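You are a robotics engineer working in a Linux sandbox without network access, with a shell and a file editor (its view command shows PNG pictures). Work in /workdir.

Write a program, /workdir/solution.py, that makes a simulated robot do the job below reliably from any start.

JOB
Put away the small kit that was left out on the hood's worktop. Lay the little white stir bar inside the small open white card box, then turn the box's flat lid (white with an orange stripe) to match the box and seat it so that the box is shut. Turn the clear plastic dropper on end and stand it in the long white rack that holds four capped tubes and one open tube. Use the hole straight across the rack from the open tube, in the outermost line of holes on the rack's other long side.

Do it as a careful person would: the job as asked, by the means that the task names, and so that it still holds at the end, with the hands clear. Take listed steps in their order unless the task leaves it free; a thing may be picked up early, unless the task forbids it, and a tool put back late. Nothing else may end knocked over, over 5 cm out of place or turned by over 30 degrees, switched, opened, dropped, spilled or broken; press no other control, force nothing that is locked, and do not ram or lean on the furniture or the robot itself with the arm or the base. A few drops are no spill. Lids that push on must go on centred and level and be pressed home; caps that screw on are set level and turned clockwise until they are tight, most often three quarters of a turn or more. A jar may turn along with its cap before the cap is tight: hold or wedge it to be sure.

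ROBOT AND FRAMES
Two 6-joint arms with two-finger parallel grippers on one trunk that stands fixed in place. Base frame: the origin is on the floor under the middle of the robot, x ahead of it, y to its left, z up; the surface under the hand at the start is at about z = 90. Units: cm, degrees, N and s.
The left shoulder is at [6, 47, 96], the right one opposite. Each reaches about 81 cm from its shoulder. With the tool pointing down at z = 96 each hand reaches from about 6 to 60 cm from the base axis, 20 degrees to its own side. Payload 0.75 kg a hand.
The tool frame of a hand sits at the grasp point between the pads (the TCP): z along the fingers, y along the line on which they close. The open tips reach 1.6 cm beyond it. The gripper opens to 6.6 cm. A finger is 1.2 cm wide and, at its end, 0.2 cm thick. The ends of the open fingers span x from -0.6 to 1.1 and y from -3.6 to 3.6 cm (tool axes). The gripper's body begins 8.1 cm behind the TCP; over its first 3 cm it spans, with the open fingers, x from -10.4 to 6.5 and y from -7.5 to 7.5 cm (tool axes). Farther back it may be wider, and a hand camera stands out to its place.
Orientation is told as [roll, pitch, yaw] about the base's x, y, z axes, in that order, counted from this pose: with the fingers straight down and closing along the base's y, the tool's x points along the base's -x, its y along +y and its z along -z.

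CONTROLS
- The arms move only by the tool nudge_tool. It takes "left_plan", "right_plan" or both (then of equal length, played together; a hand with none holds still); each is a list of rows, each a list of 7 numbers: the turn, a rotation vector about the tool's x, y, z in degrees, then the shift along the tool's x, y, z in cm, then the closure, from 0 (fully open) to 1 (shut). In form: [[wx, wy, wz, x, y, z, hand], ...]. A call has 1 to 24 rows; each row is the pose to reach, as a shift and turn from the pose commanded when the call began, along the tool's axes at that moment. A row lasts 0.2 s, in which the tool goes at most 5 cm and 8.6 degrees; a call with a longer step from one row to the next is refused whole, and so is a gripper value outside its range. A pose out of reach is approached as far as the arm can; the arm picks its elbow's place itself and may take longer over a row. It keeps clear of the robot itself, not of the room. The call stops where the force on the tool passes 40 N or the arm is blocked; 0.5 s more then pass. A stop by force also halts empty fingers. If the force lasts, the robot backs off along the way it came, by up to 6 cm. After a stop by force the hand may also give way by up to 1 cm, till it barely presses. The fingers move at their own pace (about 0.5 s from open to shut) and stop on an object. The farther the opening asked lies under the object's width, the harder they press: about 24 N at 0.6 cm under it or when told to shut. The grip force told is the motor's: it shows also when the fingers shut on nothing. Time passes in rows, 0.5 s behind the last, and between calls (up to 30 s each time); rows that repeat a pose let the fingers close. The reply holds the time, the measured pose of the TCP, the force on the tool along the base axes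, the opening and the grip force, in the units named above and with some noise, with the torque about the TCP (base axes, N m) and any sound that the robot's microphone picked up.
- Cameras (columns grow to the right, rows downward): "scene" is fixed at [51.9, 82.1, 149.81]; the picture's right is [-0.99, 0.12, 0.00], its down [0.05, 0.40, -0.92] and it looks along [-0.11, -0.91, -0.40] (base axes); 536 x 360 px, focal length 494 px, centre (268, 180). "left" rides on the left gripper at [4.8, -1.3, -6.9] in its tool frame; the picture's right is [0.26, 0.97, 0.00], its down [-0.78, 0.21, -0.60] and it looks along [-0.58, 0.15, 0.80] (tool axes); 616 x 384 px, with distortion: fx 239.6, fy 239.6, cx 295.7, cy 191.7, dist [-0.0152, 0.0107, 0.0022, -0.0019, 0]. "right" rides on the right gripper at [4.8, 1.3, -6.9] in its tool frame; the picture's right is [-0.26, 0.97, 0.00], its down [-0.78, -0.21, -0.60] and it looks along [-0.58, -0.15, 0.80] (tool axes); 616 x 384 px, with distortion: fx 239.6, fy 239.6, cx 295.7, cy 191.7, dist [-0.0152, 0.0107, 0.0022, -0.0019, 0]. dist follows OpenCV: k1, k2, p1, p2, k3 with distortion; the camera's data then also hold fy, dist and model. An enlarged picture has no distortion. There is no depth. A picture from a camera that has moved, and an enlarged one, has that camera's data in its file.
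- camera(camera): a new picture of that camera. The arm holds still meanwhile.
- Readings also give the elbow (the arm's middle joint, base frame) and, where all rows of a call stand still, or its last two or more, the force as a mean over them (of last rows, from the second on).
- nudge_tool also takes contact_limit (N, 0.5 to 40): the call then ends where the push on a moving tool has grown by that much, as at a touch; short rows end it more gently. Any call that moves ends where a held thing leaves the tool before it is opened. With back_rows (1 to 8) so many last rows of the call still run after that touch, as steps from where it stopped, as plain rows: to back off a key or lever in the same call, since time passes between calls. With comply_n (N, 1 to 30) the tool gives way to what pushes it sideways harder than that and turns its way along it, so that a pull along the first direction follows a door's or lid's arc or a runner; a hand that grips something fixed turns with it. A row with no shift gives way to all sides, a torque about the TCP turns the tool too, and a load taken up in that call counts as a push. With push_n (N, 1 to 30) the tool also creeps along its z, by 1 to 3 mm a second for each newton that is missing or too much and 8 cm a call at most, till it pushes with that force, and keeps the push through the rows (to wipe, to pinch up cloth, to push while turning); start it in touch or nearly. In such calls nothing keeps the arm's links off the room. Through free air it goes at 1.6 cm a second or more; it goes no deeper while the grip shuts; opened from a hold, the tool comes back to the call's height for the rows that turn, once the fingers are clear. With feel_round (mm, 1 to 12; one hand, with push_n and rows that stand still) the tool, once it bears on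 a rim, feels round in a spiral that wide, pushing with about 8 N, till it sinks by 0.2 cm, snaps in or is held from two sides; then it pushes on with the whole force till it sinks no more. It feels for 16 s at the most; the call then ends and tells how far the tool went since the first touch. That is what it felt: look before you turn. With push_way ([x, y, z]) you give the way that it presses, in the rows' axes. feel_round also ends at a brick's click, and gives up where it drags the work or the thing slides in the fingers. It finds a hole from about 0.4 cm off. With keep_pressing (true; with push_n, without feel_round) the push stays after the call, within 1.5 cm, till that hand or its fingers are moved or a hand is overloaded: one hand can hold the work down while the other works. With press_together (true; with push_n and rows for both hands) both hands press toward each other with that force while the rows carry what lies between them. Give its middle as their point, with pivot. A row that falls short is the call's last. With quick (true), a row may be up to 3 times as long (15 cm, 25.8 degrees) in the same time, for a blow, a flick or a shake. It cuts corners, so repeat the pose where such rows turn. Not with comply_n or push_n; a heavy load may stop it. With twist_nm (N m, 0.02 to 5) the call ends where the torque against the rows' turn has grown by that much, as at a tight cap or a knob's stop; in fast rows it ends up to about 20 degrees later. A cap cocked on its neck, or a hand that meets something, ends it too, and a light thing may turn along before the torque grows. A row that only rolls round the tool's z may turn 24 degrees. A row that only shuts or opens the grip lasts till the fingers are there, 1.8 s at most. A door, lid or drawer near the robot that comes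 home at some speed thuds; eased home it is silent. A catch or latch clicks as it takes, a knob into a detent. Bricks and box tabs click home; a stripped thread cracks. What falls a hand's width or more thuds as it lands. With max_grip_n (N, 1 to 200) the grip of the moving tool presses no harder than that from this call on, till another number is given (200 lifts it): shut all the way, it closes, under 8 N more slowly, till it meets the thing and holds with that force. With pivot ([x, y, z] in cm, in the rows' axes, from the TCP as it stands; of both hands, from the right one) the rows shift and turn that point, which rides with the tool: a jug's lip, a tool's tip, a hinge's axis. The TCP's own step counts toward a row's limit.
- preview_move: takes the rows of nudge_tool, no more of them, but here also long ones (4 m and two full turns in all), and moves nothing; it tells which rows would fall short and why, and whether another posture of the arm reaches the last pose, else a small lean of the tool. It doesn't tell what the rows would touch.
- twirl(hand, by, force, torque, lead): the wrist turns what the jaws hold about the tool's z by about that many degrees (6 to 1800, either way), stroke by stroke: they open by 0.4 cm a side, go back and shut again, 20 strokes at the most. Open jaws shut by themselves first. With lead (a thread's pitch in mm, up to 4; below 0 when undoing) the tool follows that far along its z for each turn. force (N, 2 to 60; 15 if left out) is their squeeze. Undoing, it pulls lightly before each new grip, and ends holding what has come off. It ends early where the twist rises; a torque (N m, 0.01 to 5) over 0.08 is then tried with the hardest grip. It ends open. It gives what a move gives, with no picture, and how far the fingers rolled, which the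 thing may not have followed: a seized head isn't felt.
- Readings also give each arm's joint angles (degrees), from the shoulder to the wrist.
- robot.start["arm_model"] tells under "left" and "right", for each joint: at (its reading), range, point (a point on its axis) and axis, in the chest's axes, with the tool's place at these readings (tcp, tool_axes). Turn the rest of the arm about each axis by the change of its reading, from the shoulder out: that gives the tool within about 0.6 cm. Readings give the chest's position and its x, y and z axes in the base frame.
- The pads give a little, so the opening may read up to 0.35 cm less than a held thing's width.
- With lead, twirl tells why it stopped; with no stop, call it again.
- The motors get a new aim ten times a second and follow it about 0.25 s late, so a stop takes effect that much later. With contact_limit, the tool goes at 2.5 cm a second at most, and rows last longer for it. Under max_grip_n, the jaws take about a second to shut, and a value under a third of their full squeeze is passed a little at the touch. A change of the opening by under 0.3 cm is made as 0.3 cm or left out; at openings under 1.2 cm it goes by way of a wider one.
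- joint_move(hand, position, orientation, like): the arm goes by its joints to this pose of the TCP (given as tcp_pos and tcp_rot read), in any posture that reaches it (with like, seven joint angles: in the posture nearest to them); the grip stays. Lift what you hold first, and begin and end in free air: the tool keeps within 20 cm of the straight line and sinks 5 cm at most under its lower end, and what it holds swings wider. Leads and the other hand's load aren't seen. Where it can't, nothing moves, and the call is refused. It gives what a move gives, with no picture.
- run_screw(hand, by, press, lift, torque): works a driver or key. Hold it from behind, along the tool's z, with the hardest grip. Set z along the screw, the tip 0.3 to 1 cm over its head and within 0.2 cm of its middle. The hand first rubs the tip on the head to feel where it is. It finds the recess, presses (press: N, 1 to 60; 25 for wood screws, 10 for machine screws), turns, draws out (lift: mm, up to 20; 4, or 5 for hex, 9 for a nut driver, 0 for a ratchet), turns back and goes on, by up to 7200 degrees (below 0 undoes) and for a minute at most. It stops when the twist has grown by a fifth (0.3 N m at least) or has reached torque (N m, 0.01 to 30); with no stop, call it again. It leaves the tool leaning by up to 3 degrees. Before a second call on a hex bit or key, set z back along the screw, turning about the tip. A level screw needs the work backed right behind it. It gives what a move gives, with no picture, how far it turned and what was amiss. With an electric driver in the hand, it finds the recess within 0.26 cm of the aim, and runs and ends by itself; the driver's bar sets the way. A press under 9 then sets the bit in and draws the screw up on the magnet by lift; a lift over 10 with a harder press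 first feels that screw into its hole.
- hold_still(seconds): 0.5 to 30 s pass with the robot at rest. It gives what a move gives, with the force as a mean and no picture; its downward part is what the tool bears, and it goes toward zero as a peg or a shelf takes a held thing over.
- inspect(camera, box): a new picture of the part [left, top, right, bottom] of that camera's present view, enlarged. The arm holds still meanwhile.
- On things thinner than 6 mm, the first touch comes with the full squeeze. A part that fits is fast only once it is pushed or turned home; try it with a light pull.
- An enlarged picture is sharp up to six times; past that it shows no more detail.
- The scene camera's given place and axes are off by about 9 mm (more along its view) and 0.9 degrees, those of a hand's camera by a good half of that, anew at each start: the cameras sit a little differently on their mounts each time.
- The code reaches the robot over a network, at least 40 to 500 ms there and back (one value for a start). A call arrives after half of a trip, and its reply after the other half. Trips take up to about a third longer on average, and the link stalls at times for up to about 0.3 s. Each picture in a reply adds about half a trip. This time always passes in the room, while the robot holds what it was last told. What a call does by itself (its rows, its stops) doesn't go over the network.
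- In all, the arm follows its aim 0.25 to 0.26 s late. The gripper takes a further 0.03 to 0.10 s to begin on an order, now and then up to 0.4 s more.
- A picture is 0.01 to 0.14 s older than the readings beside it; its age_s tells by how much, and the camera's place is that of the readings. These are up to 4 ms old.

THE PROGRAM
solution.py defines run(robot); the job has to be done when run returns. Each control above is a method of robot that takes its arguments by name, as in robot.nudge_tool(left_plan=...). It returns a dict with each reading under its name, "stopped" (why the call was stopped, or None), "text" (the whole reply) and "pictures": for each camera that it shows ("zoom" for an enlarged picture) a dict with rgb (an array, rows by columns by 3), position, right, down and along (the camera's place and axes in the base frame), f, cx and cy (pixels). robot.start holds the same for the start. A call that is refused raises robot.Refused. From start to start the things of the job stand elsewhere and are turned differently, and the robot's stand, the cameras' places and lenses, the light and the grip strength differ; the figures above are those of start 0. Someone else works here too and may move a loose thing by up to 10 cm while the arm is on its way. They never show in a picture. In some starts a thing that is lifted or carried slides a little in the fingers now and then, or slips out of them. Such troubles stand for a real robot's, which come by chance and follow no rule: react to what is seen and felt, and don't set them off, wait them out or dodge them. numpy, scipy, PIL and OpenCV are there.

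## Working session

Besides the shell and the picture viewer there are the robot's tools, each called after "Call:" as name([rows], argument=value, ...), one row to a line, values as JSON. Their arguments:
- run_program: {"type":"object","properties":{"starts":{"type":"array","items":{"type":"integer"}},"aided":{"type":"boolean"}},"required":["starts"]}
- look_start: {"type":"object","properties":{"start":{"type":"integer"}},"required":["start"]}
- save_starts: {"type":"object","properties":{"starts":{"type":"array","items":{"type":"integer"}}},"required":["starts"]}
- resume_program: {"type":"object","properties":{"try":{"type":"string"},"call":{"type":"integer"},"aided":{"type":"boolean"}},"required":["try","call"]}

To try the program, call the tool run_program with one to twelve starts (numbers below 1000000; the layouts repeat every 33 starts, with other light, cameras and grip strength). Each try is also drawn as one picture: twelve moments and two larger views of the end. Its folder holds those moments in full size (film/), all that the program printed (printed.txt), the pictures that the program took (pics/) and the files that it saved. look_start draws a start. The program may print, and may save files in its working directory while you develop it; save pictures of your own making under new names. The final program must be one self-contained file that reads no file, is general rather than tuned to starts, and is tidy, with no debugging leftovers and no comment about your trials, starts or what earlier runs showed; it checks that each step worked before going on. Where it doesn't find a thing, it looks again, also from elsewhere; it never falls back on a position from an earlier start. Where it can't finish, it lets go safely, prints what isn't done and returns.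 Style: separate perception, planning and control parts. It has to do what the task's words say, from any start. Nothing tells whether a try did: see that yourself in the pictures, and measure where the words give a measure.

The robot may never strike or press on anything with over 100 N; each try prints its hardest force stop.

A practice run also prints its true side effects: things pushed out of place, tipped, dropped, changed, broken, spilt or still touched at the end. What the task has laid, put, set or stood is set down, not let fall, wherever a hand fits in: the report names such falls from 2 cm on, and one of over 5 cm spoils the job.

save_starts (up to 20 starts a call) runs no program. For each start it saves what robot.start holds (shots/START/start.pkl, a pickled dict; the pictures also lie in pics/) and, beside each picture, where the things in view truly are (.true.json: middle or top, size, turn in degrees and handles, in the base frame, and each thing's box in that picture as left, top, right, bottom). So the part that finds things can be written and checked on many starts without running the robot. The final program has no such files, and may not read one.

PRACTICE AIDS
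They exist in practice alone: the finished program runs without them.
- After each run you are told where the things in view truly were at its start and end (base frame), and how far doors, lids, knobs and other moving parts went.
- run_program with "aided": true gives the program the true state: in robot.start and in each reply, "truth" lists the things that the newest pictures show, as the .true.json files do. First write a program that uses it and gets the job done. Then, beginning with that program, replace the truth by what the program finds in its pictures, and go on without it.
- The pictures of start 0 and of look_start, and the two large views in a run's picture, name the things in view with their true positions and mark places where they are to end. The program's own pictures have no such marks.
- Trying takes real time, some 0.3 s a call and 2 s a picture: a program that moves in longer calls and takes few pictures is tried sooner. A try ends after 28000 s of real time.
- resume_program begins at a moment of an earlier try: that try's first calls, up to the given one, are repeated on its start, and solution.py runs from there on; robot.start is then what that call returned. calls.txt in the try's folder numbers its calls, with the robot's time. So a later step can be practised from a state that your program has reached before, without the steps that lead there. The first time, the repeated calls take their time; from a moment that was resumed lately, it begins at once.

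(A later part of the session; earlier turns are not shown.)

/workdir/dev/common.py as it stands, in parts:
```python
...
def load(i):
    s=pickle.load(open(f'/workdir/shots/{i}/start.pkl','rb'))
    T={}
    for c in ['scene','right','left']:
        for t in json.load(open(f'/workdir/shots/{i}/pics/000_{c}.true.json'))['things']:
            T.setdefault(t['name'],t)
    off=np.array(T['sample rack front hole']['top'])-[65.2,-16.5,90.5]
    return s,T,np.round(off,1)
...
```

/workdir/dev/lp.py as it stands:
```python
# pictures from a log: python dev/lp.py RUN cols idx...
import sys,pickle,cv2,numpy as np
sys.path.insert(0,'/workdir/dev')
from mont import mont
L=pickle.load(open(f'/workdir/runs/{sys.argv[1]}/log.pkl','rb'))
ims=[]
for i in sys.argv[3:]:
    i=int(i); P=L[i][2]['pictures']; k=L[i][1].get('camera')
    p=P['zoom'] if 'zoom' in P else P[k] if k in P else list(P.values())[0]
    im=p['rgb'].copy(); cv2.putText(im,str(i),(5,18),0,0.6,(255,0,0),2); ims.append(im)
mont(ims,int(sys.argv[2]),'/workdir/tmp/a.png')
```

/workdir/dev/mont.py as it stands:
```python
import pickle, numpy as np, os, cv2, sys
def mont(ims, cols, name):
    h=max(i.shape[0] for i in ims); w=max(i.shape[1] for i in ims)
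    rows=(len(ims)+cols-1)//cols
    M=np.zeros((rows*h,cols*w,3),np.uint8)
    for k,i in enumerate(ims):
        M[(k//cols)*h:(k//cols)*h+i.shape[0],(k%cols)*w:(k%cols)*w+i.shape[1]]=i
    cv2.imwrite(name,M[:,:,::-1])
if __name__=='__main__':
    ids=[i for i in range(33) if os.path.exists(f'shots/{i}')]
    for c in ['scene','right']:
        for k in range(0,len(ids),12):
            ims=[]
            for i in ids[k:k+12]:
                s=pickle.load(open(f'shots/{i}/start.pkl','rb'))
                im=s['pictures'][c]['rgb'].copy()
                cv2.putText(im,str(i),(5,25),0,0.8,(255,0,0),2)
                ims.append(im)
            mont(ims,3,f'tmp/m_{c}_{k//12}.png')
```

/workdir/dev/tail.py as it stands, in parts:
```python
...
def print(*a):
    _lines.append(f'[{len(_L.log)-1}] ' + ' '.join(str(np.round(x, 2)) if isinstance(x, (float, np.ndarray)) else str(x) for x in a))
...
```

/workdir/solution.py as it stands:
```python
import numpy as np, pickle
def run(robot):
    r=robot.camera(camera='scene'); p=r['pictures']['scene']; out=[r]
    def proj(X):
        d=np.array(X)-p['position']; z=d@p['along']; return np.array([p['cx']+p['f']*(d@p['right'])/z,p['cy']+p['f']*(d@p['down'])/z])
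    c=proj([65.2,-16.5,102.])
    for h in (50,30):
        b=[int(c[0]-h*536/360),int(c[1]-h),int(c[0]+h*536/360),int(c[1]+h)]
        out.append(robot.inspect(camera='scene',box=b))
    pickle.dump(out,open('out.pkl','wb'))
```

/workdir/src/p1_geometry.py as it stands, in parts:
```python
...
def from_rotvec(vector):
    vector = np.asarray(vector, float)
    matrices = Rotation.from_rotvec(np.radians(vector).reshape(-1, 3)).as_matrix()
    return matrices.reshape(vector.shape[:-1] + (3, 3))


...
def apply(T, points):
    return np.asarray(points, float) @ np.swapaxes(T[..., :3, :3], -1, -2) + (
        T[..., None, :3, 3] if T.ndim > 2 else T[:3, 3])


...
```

View /workdir/tmp/a.png

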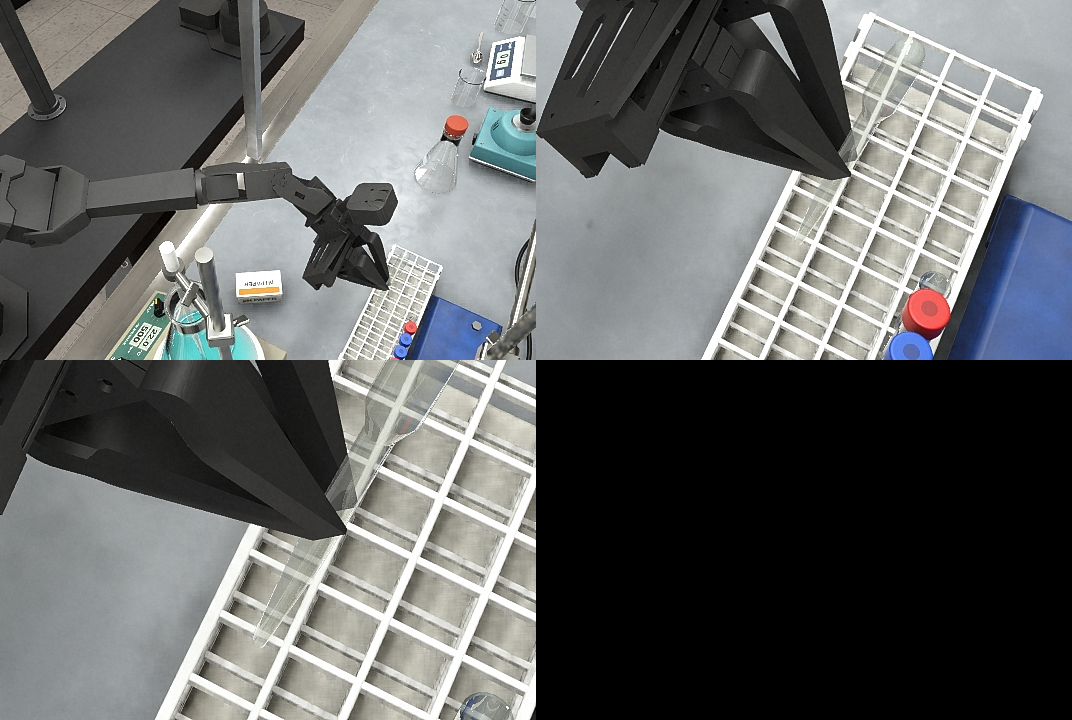

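```bash
cd /workdir && cat > dev/tip.py <<'EOF'
# dropper tip timeline relative to the hole: python dev/tip.py RUN first last
import sys,pickle,numpy as np
L=pickle.load(open(f'/workdir/runs/{sys.argv[1]}/log.pkl','rb'))
a,b=int(sys.argv[2]),int(sys.argv[3]); T={}
for i in range(0,min(b+1,len(L))):
    n,k,r=L[i]; T.update({t['name']:t for t in r.get('truth',[]) or []})
    if i<a or n in('camera','inspect'): continue
    d=T['dropper']; h=np.array(T['sample rack front hole']['top']); c=np.array(d['centre'])-h
    y,t=np.radians([d['yaw'],d['tilt']]); ax=np.array([np.cos(t)*np.cos(y),np.cos(t)*np.sin(y),-np.sin(t)])
    tip=c+7.75*ax; top=c+(4.7-c[2])/ax[2]*ax if abs(ax[2])>.3 else c*0
    print(i,n[:5],r.get('t'),'w',r.get('right_width',r.get('left_width')),'centre',c.round(1),'yaw',d['yaw'],'tilt',d['tilt'],'tip',tip.round(2),'at rim',top[:2].round(2))
EOF
python dev/tip.py 015_start4 186 260; echo; python dev/tip.py 015_start14 166 215; grep -n "held" runs/015_start4/trace.txt | tail -6;  grep -n "held" runs/015_start14/trace.txt | tail -3
```

```text
186 nudge 308.9 w 0.62 centre [-27.6  -0.2   0.2] yaw -90.0 tilt 7 tip [-27.6   -7.89  -0.74] at rim [-0. -0.]
187 nudge 310.6 w 0.62 centre [-27.7  -0.4   2.4] yaw -90.0 tilt 8 tip [-27.7   -8.07   1.32] at rim [-0. -0.]
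189 nudge 316.7 w 0.62 centre [-9.1  5.3 15.5] yaw -115.0 tilt 75 tip [-9.95  3.48  8.01] at rim [-10.32   2.68]
190 nudge 319.0 w 0.62 centre [-7.6  6.2 14.3] yaw -125.0 tilt 85 tip [-7.99  5.65  6.58] at rim [-8.08  5.51]
194 nudge 323.2 w 0.62 centre [ 0.4  0.4 12.5] yaw -140.0 tilt 86 tip [-0.01  0.05  4.77] at rim [-0.02  0.05]
197 nudge 327.4 w 0.62 centre [-0.2  0.6 12.3] yaw -29.0 tilt 92 tip [-0.44  0.73  4.55] at rim [-0.43  0.73]
198 nudge 328.5 w 0.62 centre [-0.1  0.6 12.6] yaw -28.0 tilt 92 tip [-0.34  0.73  4.85] at rim [-0.34  0.73]
199 nudge 329.6 w 0.62 centre [-0.1  0.6 12.6] yaw -28.0 tilt 93 tip [-0.46  0.79  4.86] at rim [-0.47  0.79]
200 nudge 330.7 w 0.62 centre [-0.1  0.5 12.4] yaw -32.0 tilt 92 tip [-0.33  0.64  4.65] at rim [-0.33  0.64]
201 nudge 331.8 w 0.62 centre [-0.1  0.4 12.7] yaw -31.0 tilt 92 tip [-0.33  0.54  4.95] at rim [-0.34  0.54]
202 nudge 333.2 w 0.62 centre [ 0.   0.6 12.4] yaw -36.0 tilt 92 tip [-0.22  0.76  4.65] at rim [-0.22  0.76]
203 nudge 335.6 w 0.62 centre [ 0.   0.7 14.2] yaw -41.0 tilt 91 tip [-0.1   0.79  6.45] at rim [-0.13  0.81]
204 joint 336.5 w 0.62 centre [ 0.   0.6 14.3] yaw -39.0 tilt 92 tip [-0.21  0.77  6.55] at rim [-0.26  0.81]
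205 nudge 339.1 w 0.62 centre [-7.9  7.2 14.1] yaw -53.0 tilt 91 tip [-7.98  7.31  6.35] at rim [-8.    7.33]
209 nudge 343.4 w 0.62 centre [-0.2  0.2 13. ] yaw -131.0 tilt 88 tip [-0.38 -0.    5.25] at rim [-0.39 -0.02]
212 nudge 346.2 w 0.62 centre [-0.1  0.5 12.7] yaw -119.0 tilt 85 tip [-0.43 -0.09  4.98] at rim [-0.44 -0.11]
213 nudge 347.2 w 0.62 centre [ 0.   0.4 12.9] yaw -114.0 tilt 86 tip [-0.22 -0.09  5.17] at rim [-0.23 -0.12]
214 nudge 348.4 w 0.62 centre [ 0.   0.5 12.7] yaw -119.0 tilt 85 tip [-0.33 -0.09  4.98] at rim [-0.34 -0.11]
215 nudge 349.7 w 0.62 centre [ 0.   0.4 11. ] yaw -119.0 tilt 85 tip [-0.33 -0.19  3.28] at rim [-0.27 -0.08]
216 nudge 350.8 w 0.62 centre [ 0.   0.4 11.3] yaw -119.0 tilt 85 tip [-0.33 -0.19  3.58] at rim [-0.28 -0.11]
217 nudge 351.8 w 0.62 centre [ 0.1  0.4 11.5] yaw -117.0 tilt 85 tip [-0.21 -0.2   3.78] at rim [-0.17 -0.13]
218 nudge 352.9 w 0.62 centre [-0.1  0.4 11.1] yaw -119.0 tilt 85 tip [-0.43 -0.19  3.38] at rim [-0.37 -0.09]
219 nudge 354.2 w 0.62 centre [ 0.   0.4 11.5] yaw -117.0 tilt 86 tip [-0.25 -0.08  3.77] at rim [-0.22 -0.02]
220 nudge 355.7 w 0.62 centre [ 0.1  0.5 10.1] yaw -114.0 tilt 86 tip [-0.12  0.01  2.37] at rim [-0.05  0.16]
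221 nudge 356.8 w 0.62 centre [0.1 0.4 9.9] yaw -117.0 tilt 85 tip [-0.21 -0.2   2.18] at rim [-0.11 -0.01]
222 nudge 357.9 w 0.62 centre [0.1 0.5 9.7] yaw -115.0 tilt 86 tip [-0.13  0.01  1.97] at rim [-0.05  0.18]
223 nudge 359.0 w 0.62 centre [0.  0.5 9.7] yaw -118.0 tilt 85 tip [-0.32 -0.1   1.98] at rim [-0.21  0.11]
224 nudge 360.5 w 0.62 centre [0.1 0.4 8.4] yaw -115.0 tilt 86 tip [-0.13 -0.09  0.67] at rim [-0.01  0.17]
225 nudge 361.6 w 0.62 centre [0.1 0.5 8.2] yaw -118.0 tilt 85 tip [-0.22 -0.1   0.48] at rim [-0.04  0.23]
226 nudge 362.7 w 0.62 centre [0.1 0.5 8.2] yaw -118.0 tilt 85 tip [-0.22 -0.1   0.48] at rim [-0.04  0.23]
227 nudge 363.8 w 0.62 centre [0.1 0.5 8.2] yaw -118.0 tilt 85 tip [-0.22 -0.1   0.48] at rim [-0.04  0.23]
228 nudge 364.9 w 0.62 centre [0.1 0.5 8.2] yaw -118.0 tilt 85 tip [-0.22 -0.1   0.48] at rim [-0.04  0.23]
229 nudge 366.2 w 0.62 centre [0.2 0.4 7.8] yaw -117.0 tilt 86 tip [-0.05 -0.08  0.07] at rim [0.1  0.21]
230 nudge 367.5 w 0.62 centre [0.1 0.5 7.7] yaw -113.0 tilt 86 tip [-0.11  0.   -0.03] at rim [0.02 0.31]
231 nudge 368.8 w 0.62 centre [0.1 0.6 7.7] yaw -110.0 tilt 86 tip [-0.08  0.09 -0.03] at rim [0.03 0.4 ]
232 nudge 369.9 w 0.62 centre [0.2 0.6 7.9] yaw -108.0 tilt 86 tip [0.03 0.09 0.17] at rim [0.13 0.39]
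233 nudge 371.8 w 2.42 centre [0.1 1.3 7.3] yaw -89.0 tilt 77 tip [ 0.13 -0.44 -0.25] at rim [0.11 0.7 ]
234 nudge 376.3 w 2.42 centre [0.1 1.3 7.3] yaw -89.0 tilt 77 tip [ 0.13 -0.44 -0.25] at rim [0.11 0.7 ]
235 nudge 378.2 w 6.59 centre [0.1 1.3 7.3] yaw -89.0 tilt 77 tip [ 0.13 -0.44 -0.25] at rim [0.11 0.7 ]
236 nudge 384.0 w 6.59 centre [0.1 1.3 7.3] yaw -89.0 tilt 77 tip [ 0.13 -0.44 -0.25] at rim [0.11 0.7 ]
239 nudge 390.2 w 6.59 centre [0.1 1.3 7.3] yaw -89.0 tilt 77 tip [ 0.13 -0.44 -0.25] at rim [0.11 0.7 ]
240 nudge 391.5 w 6.59 centre [0.1 1.3 7.3] yaw -89.0 tilt 77 tip [ 0.13 -0.44 -0.25] at rim [0.11 0.7 ]
243 nudge 397.8 w 6.59 centre [0.1 1.3 7.3] yaw -89.0 tilt 77 tip [ 0.13 -0.44 -0.25] at rim [0.11 0.7 ]
244 nudge 401.5 w 6.59 centre [0.1 1.3 7.3] yaw -89.0 tilt 77 tip [ 0.13 -0.44 -0.25] at rim [0.11 0.7 ]
247 nudge 407.7 w 6.59 centre [0.1 1.3 7.3] yaw -89.0 tilt 77 tip [ 0.13 -0.44 -0.25] at rim [0.11 0.7 ]
248 nudge 410.2 w 6.59 centre [0.1 1.3 7.3] yaw -89.0 tilt 77 tip [ 0.13 -0.44 -0.25] at rim [0.11 0.7 ]

166 nudge 316.4 w 0.68 centre [ 0.   0.2 13. ] yaw -152.0 tilt 88 tip [-0.24  0.07  5.25] at rim [-0.26  0.06]
167 nudge 317.6 w 0.68 centre [-0.1  0.3 13. ] yaw -152.0 tilt 88 tip [-0.34  0.17  5.25] at rim [-0.36  0.16]
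168 nudge 318.9 w 0.68 centre [-0.1  0.3 13. ] yaw -154.0 tilt 88 tip [-0.34  0.18  5.25] at rim [-0.36  0.17]
169 nudge 320.1 w 0.68 centre [-0.1  0.3 13. ] yaw -154.0 tilt 88 tip [-0.34  0.18  5.25] at rim [-0.36  0.17]
170 nudge 321.4 w 0.68 centre [-0.1  0.3 13. ] yaw -155.0 tilt 88 tip [-0.35  0.19  5.25] at rim [-0.36  0.18]
171 nudge 323.0 w 0.68 centre [ 0.   0.3 11.8] yaw -162.0 tilt 89 tip [-0.13  0.26  4.05] at rim [-0.12  0.26]
172 nudge 324.2 w 0.68 centre [-0.1  0.3 11.6] yaw -163.0 tilt 88 tip [-0.36  0.22  3.85] at rim [-0.33  0.23]
173 nudge 325.5 w 0.68 centre [-0.1  0.3 11.5] yaw -155.0 tilt 88 tip [-0.35  0.19  3.75] at rim [-0.32  0.2 ]
174 nudge 326.7 w 0.68 centre [-0.1  0.4 11.7] yaw -161.0 tilt 88 tip [-0.36  0.31  3.95] at rim [-0.33  0.32]
175 nudge 327.9 w 0.68 centre [ 0.   0.2 11.7] yaw -164.0 tilt 88 tip [-0.26  0.13  3.95] at rim [-0.23  0.13]
176 nudge 329.6 w 0.68 centre [-0.1  0.3 10.3] yaw -175.0 tilt 88 tip [-0.37  0.28  2.55] at rim [-0.29  0.28]
177 nudge 330.8 w 0.66 centre [-0.1  0.3 10. ] yaw -153.0 tilt 88 tip [-0.34  0.18  2.25] at rim [-0.26  0.22]
178 nudge 332.0 w 0.66 centre [ 0.   0.2 10. ] yaw -157.0 tilt 88 tip [-0.25  0.09  2.25] at rim [-0.17  0.13]
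179 nudge 333.2 w 0.66 centre [ 0.   0.3 10. ] yaw -156.0 tilt 88 tip [-0.25  0.19  2.25] at rim [-0.17  0.22]
180 nudge 334.9 w 0.66 centre [0.1 0.3 8.4] yaw -166.0 tilt 89 tip [-0.03  0.27  0.65] at rim [0.04 0.28]
181 nudge 336.1 w 0.66 centre [0.  0.3 8.3] yaw -159.0 tilt 88 tip [-0.25  0.2   0.55] at rim [-0.12  0.25]
182 nudge 337.5 w 0.66 centre [0.  0.4 8.1] yaw -164.0 tilt 88 tip [-0.26  0.33  0.35] at rim [-0.11  0.37]
183 nudge 338.9 w 0.66 centre [0.1 0.3 7.8] yaw -162.0 tilt 88 tip [-0.16  0.22  0.05] at rim [-0.    0.27]
184 nudge 340.4 w 0.66 centre [0.1 0.3 7.8] yaw -169.0 tilt 89 tip [-0.03  0.27  0.05] at rim [0.05 0.29]
185 nudge 341.8 w 0.66 centre [0.1 0.4 7.7] yaw -144.0 tilt 89 tip [-0.01  0.32 -0.05] at rim [0.06 0.37]
186 nudge 343.0 w 0.66 centre [0.2 0.4 7.9] yaw -147.0 tilt 89 tip [0.09 0.33 0.15] at rim [0.15 0.37]
187 nudge 345.1 w 2.46 centre [-1.5 -0.3  7.2] yaw 24.0 tilt 108 tip [-3.69 -1.27 -0.17] at rim [-2.24 -0.63]
188 nudge 349.3 w 2.46 centre [-1.5 -0.3  7.2] yaw 24.0 tilt 108 tip [-3.69 -1.27 -0.17] at rim [-2.24 -0.63]
189 nudge 352.2 w 6.57 centre [-1.5 -0.3  7.2] yaw 24.0 tilt 108 tip [-3.69 -1.27 -0.17] at rim [-2.24 -0.63]
190 nudge 358.0 w 6.57 centre [-1.5 -0.3  7.2] yaw 24.0 tilt 108 tip [-3.69 -1.27 -0.17] at rim [-2.24 -0.63]
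193 nudge 364.9 w 6.57 centre [-1.5 -0.3  7.2] yaw 24.0 tilt 108 tip [-3.69 -1.27 -0.17] at rim [-2.24 -0.63]
194 nudge 369.5 w 6.57 centre [-1.5 -0.3  7.2] yaw 24.0 tilt 108 tip [-3.69 -1.27 -0.17] at rim [-2.24 -0.63]
197 nudge 376.4 w 6.57 centre [-1.5 -0.3  7.2] yaw 24.0 tilt 108 tip [-3.69 -1.27 -0.17] at rim [-2.24 -0.63]
198 nudge 378.4 w 6.57 centre [-1.5 -0.3  7.2] yaw 24.0 tilt 108 tip [-3.69 -1.27 -0.17] at rim [-2.24 -0.63]
201 nudge 385.2 w 6.57 centre [-1.5 -0.3  7.2] yaw 24.0 tilt 108 tip [-3.69 -1.27 -0.17] at rim [-2.24 -0.63]
202 nudge 386.5 w 6.57 centre [-1.5 -0.3  7.2] yaw 24.0 tilt 108 tip [-3.69 -1.27 -0.17] at rim [-2.24 -0.63]
67:[188] held 22 [-0.34  0.01 -0.02  0.23  2.31 -1.86] [0.46 0.48]
69:[191] held 8 [-0.3   0.03  0.07  0.23  0.08 -1.5 ] [0.25 0.25]
71:[195] held 10 [ 0.37 -0.    0.2  -0.09  6.41  1.2 ] [0.18 0.18]
73:[202] Trying again: the hand was held up on its way down.
75:[206] held 8 [-0.46  0.04 -0.01  0.24 -3.62 -1.57] [0.15 0.18]
77:[210] held 14 [ 0.32 -0.08 -0.14 -0.47 -1.47  2.74] [0.2  0.19]
55:[157] held 20 [-0.31  0.05  0.2  -0.14 -0.25  2.37] [0.35 0.36]
57:[160] held 10 [0.1  0.04 0.34 0.08 4.64 0.14] [0.2  0.18]
59:[164] held 14 [-0.17 -0.03  0.04  0.02  0.32 -1.12] [0.19 0.25]
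```

```bash
cd /workdir && python - <<'EOF'
import pickle
L=pickle.load(open('runs/015_start14/log.pkl','rb'))
for i in (150,185,187,201):
    for t in L[i][2]['truth']:
        if t['name'] in('dropper','sample rack front hole','sample rack'): print(i,t)
print(L[185][2]['text'])
EOF
python dev/lp.py 015_start14 2 191 192 195 196 199 200
```

```text
150 {'name': 'dropper', 'centre': [45.6, 6.0, 90.7], 'size': [15.5, 1.3, 1.4], 'yaw': 78.0, 'tilt': 0, 'foot_top_z': [90.0, 91.4]}
150 {'name': 'sample rack front hole', 'top': [60.2, -1.5, 90.5], 'size': [1.7, 1.7], 'yaw': -92.0}
150 {'name': 'sample rack', 'centre': [63.1, -0.7, 92.6], 'size': [23.6, 8.3, 5.2], 'yaw': -92.0, 'tilt': 0, 'foot_top_z': [90.0, 95.2]}
185 {'name': 'dropper', 'centre': [60.3, -1.1, 98.2], 'size': [15.5, 1.3, 1.4], 'yaw': -144.0, 'tilt': 89, 'foot_top_z': [90.5, 106.0]}
185 {'name': 'sample rack front hole', 'top': [60.2, -1.5, 90.5], 'size': [1.7, 1.7], 'yaw': -92.0}
185 {'name': 'sample rack', 'centre': [63.1, -0.7, 92.6], 'size': [23.6, 8.3, 5.2], 'yaw': -92.0, 'tilt': 0, 'foot_top_z': [90.0, 95.2]}
187 {'name': 'dropper', 'centre': [58.7, -1.8, 97.7], 'size': [15.5, 1.3, 1.4], 'yaw': 24.0, 'tilt': 108, 'foot_top_z': [90.1, 105.3]}
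187 {'name': 'sample rack front hole', 'top': [60.2, -1.5, 90.5], 'size': [1.7, 1.7], 'yaw': -92.0}
187 {'name': 'sample rack', 'centre': [63.1, -0.7, 92.6], 'size': [23.6, 8.3, 5.2], 'yaw': -92.0, 'tilt': 0, 'foot_top_z': [90.0, 95.2]}
201 {'name': 'dropper', 'centre': [58.7, -1.8, 97.7], 'size': [15.5, 1.3, 1.4], 'yaw': 24.0, 'tilt': 108, 'foot_top_z': [90.1, 105.3]}
201 {'name': 'sample rack front hole', 'top': [60.2, -1.5, 90.5], 'size': [1.7, 1.7], 'yaw': -92.0}
t: 341.8
left_tcp_pos: [14.3, 40.54, 111.75]
left_tcp_rot: [-0.7, -0.4, -0.1]
left_force: [0.0, 0.0, -0.7]
left_wrist_torque: [-0.01, 0.0, 0.03]
left_width: 6.6
left_grip_force: 0.0
left_joint angles: [37.1, -46.7, 0.0, 115.6, 0.4, 110.4, 37.2]
left_elbow: [-8.09, 57.69, 120.92]
right_tcp_pos: [59.75, -1.66, 101.14]
right_tcp_rot: [-1.5, -65.3, 25.4]
right_force: [10.0, 10.8, 8.6]
right_wrist_torque: [-0.17, 0.12, -0.28]
right_width: 0.66
right_grip_force: 19.2
right_joint angles: [45.7, 39.7, 0.0, 61.4, -53.9, 24.9, 60.0]
right_elbow: [22.6, -29.99, 115.29]
right joints allow a turn about the tool's z of: [110.0, -230.0]
chest position: [-0.01, -0.0, 95.99]
chest axes: [[1.0, 0.0, 0.0002], [0.0, 1.0, 0.0], [-0.0002, 0.0, 1.0]]
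```

View /workdir/tmp/a.png

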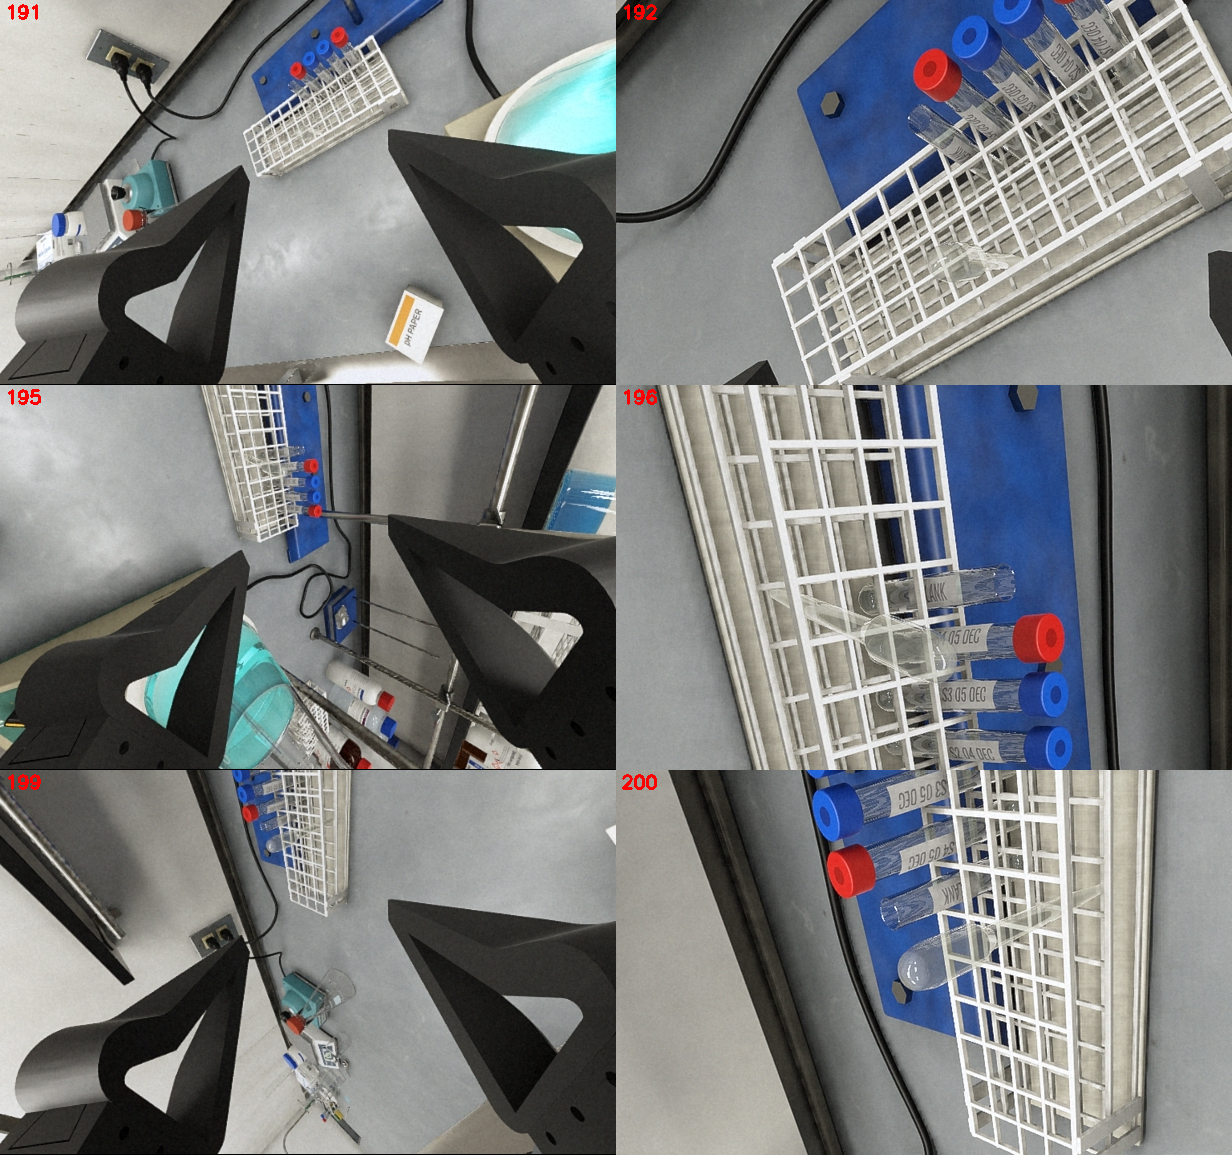

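```bash
cd /workdir && cat > dev/exp_head.py <<'EOF'
import numpy as np, pickle
from scipy.spatial.transform import Rotation as Rot
DOWN=np.diag([-1.,1,-1])
class H:
    def __init__(s,robot,side='right',closure=1.0): s.r=robot; s.side=side; s.last=robot.start; s.c=closure; s.T={}; s.upd(robot.start)
    def upd(s,r):
        s.T.update({t['name']:t for t in r.get('truth',[]) or []})
        if s.side+'_tcp_pos' in r: s.last=r
    def R(s): return Rot.from_euler('xyz',s.last[s.side+'_tcp_rot'],degrees=True).as_matrix()@DOWN
    def p(s): return np.array(s.last[s.side+'_tcp_pos'])
    def move(s,shift=(0,0,0),rot=(0,0,0),about=None,n=4,hold=1,closure=None,**k):
        if closure is not None: s.c=closure
        R=s.R(); rows=[]
        for f in list(np.arange(1,n+1)/n)+[1]*hold:
            d=np.array(shift,float)*f
            if about is not None:
                v=s.p()-about; d=d+Rot.from_rotvec(np.radians(rot)*f).apply(v)-v
            rows.append(list(R.T@np.array(rot,float)*f)+list(R.T@d)+[s.c])
        s.upd(s.r.nudge_tool(**{s.side+'_plan':rows},**k))
    def show(s,tag,*names):
        out=f"{tag} w{s.last[s.side+'_width']} g{s.last[s.side+'_grip_force']} p{s.p()}"
        for n in names:
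            t=s.T[n]; c=np.array(t['centre'])
            if n=='dropper': c=(c-s.T['sample rack front hole']['top']).round(1)
            out+=f" |{c} y{t['yaw']} t{t['tilt']} {t['foot_top_z']}"
        print(out)
EOF
cat dev/exp_head.py - > solution.py <<'EOF'
def run(robot):
    h=H(robot); h.show('start','dropper')
    tip=np.array(h.T['sample rack front hole']['top'])+[0,0.3,0]
    d=np.array([1,0.5,0])/1.118
    for i in range(3):
        h.move(rot=2*np.cross([0,0,1],d),about=tip); h.show('lean','dropper')
    h.move(closure=1-1.0/6.6,hold=4); h.show('open1','dropper')
    h.move(closure=1-1.4/6.6,hold=4); h.show('open1.4','dropper')
    h.move(closure=1-2.4/6.6,hold=4); h.show('open2.4','dropper')
    h.move(closure=1-4.4/6.6,hold=4); h.show('open4.4','dropper')
    h.upd(robot.hold_still(seconds=20)); h.show('wait','dropper')
EOF
```

```text
(no output)
```

Call:
resume_program(try="015_start14", call=185, aided=true)

```text
start 14: the program ran to its end; ended at 380 s after 8 calls; force stops 0; side effects: none; picture: runs/017_start14/film.png
truly, at the start (base frame, cm): stir bar middle [42.6, -10.4, 90.5], turned 34.0 degrees; indicator paper box middle [33.7, -1.7, 91.4], turned 138.0 degrees; dropper middle [45.6, 6.0, 90.7], turned 78.0 degrees; sample rack front hole top [60.2, -1.5, 90.5], turned -92.0 degrees; funnel clamp middle [38.7, -62.1, 111.0], turned -131.0 degrees; funnel adaptor middle [41.2, -59.3, 107.9], turned -131.0 degrees; filter funnel middle [41.5, -58.8, 118.7], turned -104.0 degrees; filter flask middle [41.9, -58.6, 99.6], turned -131.0 degrees; spare hose middle [33.0, -76.2, 89.1]; box lid middle [38.0, 10.0, 90.1], turned -90.0 degrees; pliers middle [37.4, -84.0, 90.7], turned 178.0 degrees; rubber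 stopper middle [61.0, 32.0, 103.7], turned -60.0 degrees; retort stand middle [42.9, -56.5, 121.0], turned -90.0 degrees; pliers handle middle [36.3, -86.8, 90.6], turned to 0.0 degrees (shut 0.0, open 24.0); small flask middle [61.0, 32.0, 96.8], turned -60.0 degrees; spout cap middle [51.5, -91.4, 103.2], turned -172.0 degrees
truly, at the end (base frame, cm): indicator paper box middle [33.8, -1.7, 91.4], turned 138.0 degrees; dropper middle [60.8, -0.8, 98.3], turned -153.0 degrees; sample rack front hole top [60.3, -1.3, 90.5], turned -92.0 degrees; tube cap middle [66.0, -3.4, 99.9], turned -120.0 degrees; tube cap middle [65.9, -5.3, 99.9], turned -105.0 degrees; tube cap middle [65.9, -7.2, 99.9], turned -70.0 degrees; sample tube middle [66.0, -3.4, 95.3], turned -120.0 degrees; blank tube middle [66.0, -1.5, 94.5], turned -90.0 degrees; sample tube middle [65.9, -5.3, 95.3], turned -105.0 degrees; tube cap middle [65.8, -9.1, 99.9], turned -115.0 degrees; sample tube middle [65.9, -7.2, 95.3], turned -70.0 degrees; sample rack middle [63.2, -0.5, 92.6], turned -92.0 degrees; sample tube middle [65.8, -9.1, 95.3], turned -115.0 degrees; hotplate cord middle [77.1, -12.9, 91.7]; large flask middle [45.1, -20.9, 110.1], turned -103.0 degrees; box lid middle [33.8, -1.7, 92.9], turned -42.0 degrees
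truly, parts that move: pliers handle turns from 0 (shut) to 24 (open) degrees: 0 at the start, 0 to 0 on the way, 0 at the end; cold water valve turns from 0 (shut) to 180 (open) degrees: 180 at the start, 180 to 180 on the way, 180 at the end; air valve turns from 0 (shut) to 180 (open) degrees: -0 at the start, -0 to -0 on the way, -0 at the end; nitrogen valve turns from 0 (shut) to 180 (open) degrees: -0 at the start, -0 to -0 on the way, -0 at the end; stir knob turns from 0 (shut) to 270 (open) degrees: 90 at the start, 90 to 90 on the way, 90 at the end; heat knob turns from 0 (shut) to 270 (open) degrees: 0 at the start, 0 to 0 on the way, 0 at the end
start w0.66 g19.0 p[ 59.75  -1.66 101.13] |[0.1 0.4 7.7] y-144.0 t89 [90.5, 106.0]
lean w0.66 g19.4 p[ 59.86  -1.55 101.17] |[0.1 0.4 7.7] y-150.0 t87 [90.5, 106.0]
lean w0.66 g19.5 p[ 60.2   -1.42 101.2 ] |[0.4 0.5 7.8] y-153.0 t85 [90.5, 106.0]
lean w0.66 g19.2 p[ 60.49  -1.18 101.23] |[0.5 0.6 7.8] y-152.0 t83 [90.5, 106.0]
open1 w0.94 g0.1 p[ 60.51  -1.19 101.24] |[0.5 0.5 7.8] y-153.0 t84 [90.5, 106.0]
open1.4 w1.43 g0.1 p[ 60.47  -1.22 101.21] |[0.5 0.5 7.8] y-153.0 t84 [90.5, 106.0]
open2.4 w2.43 g0.0 p[ 60.48  -1.22 101.23] |[0.5 0.5 7.8] y-153.0 t84 [90.5, 106.0]
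open4.4 w4.43 g0.0 p[ 60.49  -1.22 101.22] |[0.5 0.5 7.8] y-153.0 t84 [90.5, 106.0]
wait w4.43 g0.0 p[ 60.48  -1.2  101.24] |[0.5 0.5 7.8] y-153.0 t84 [90.5, 106.0]
```

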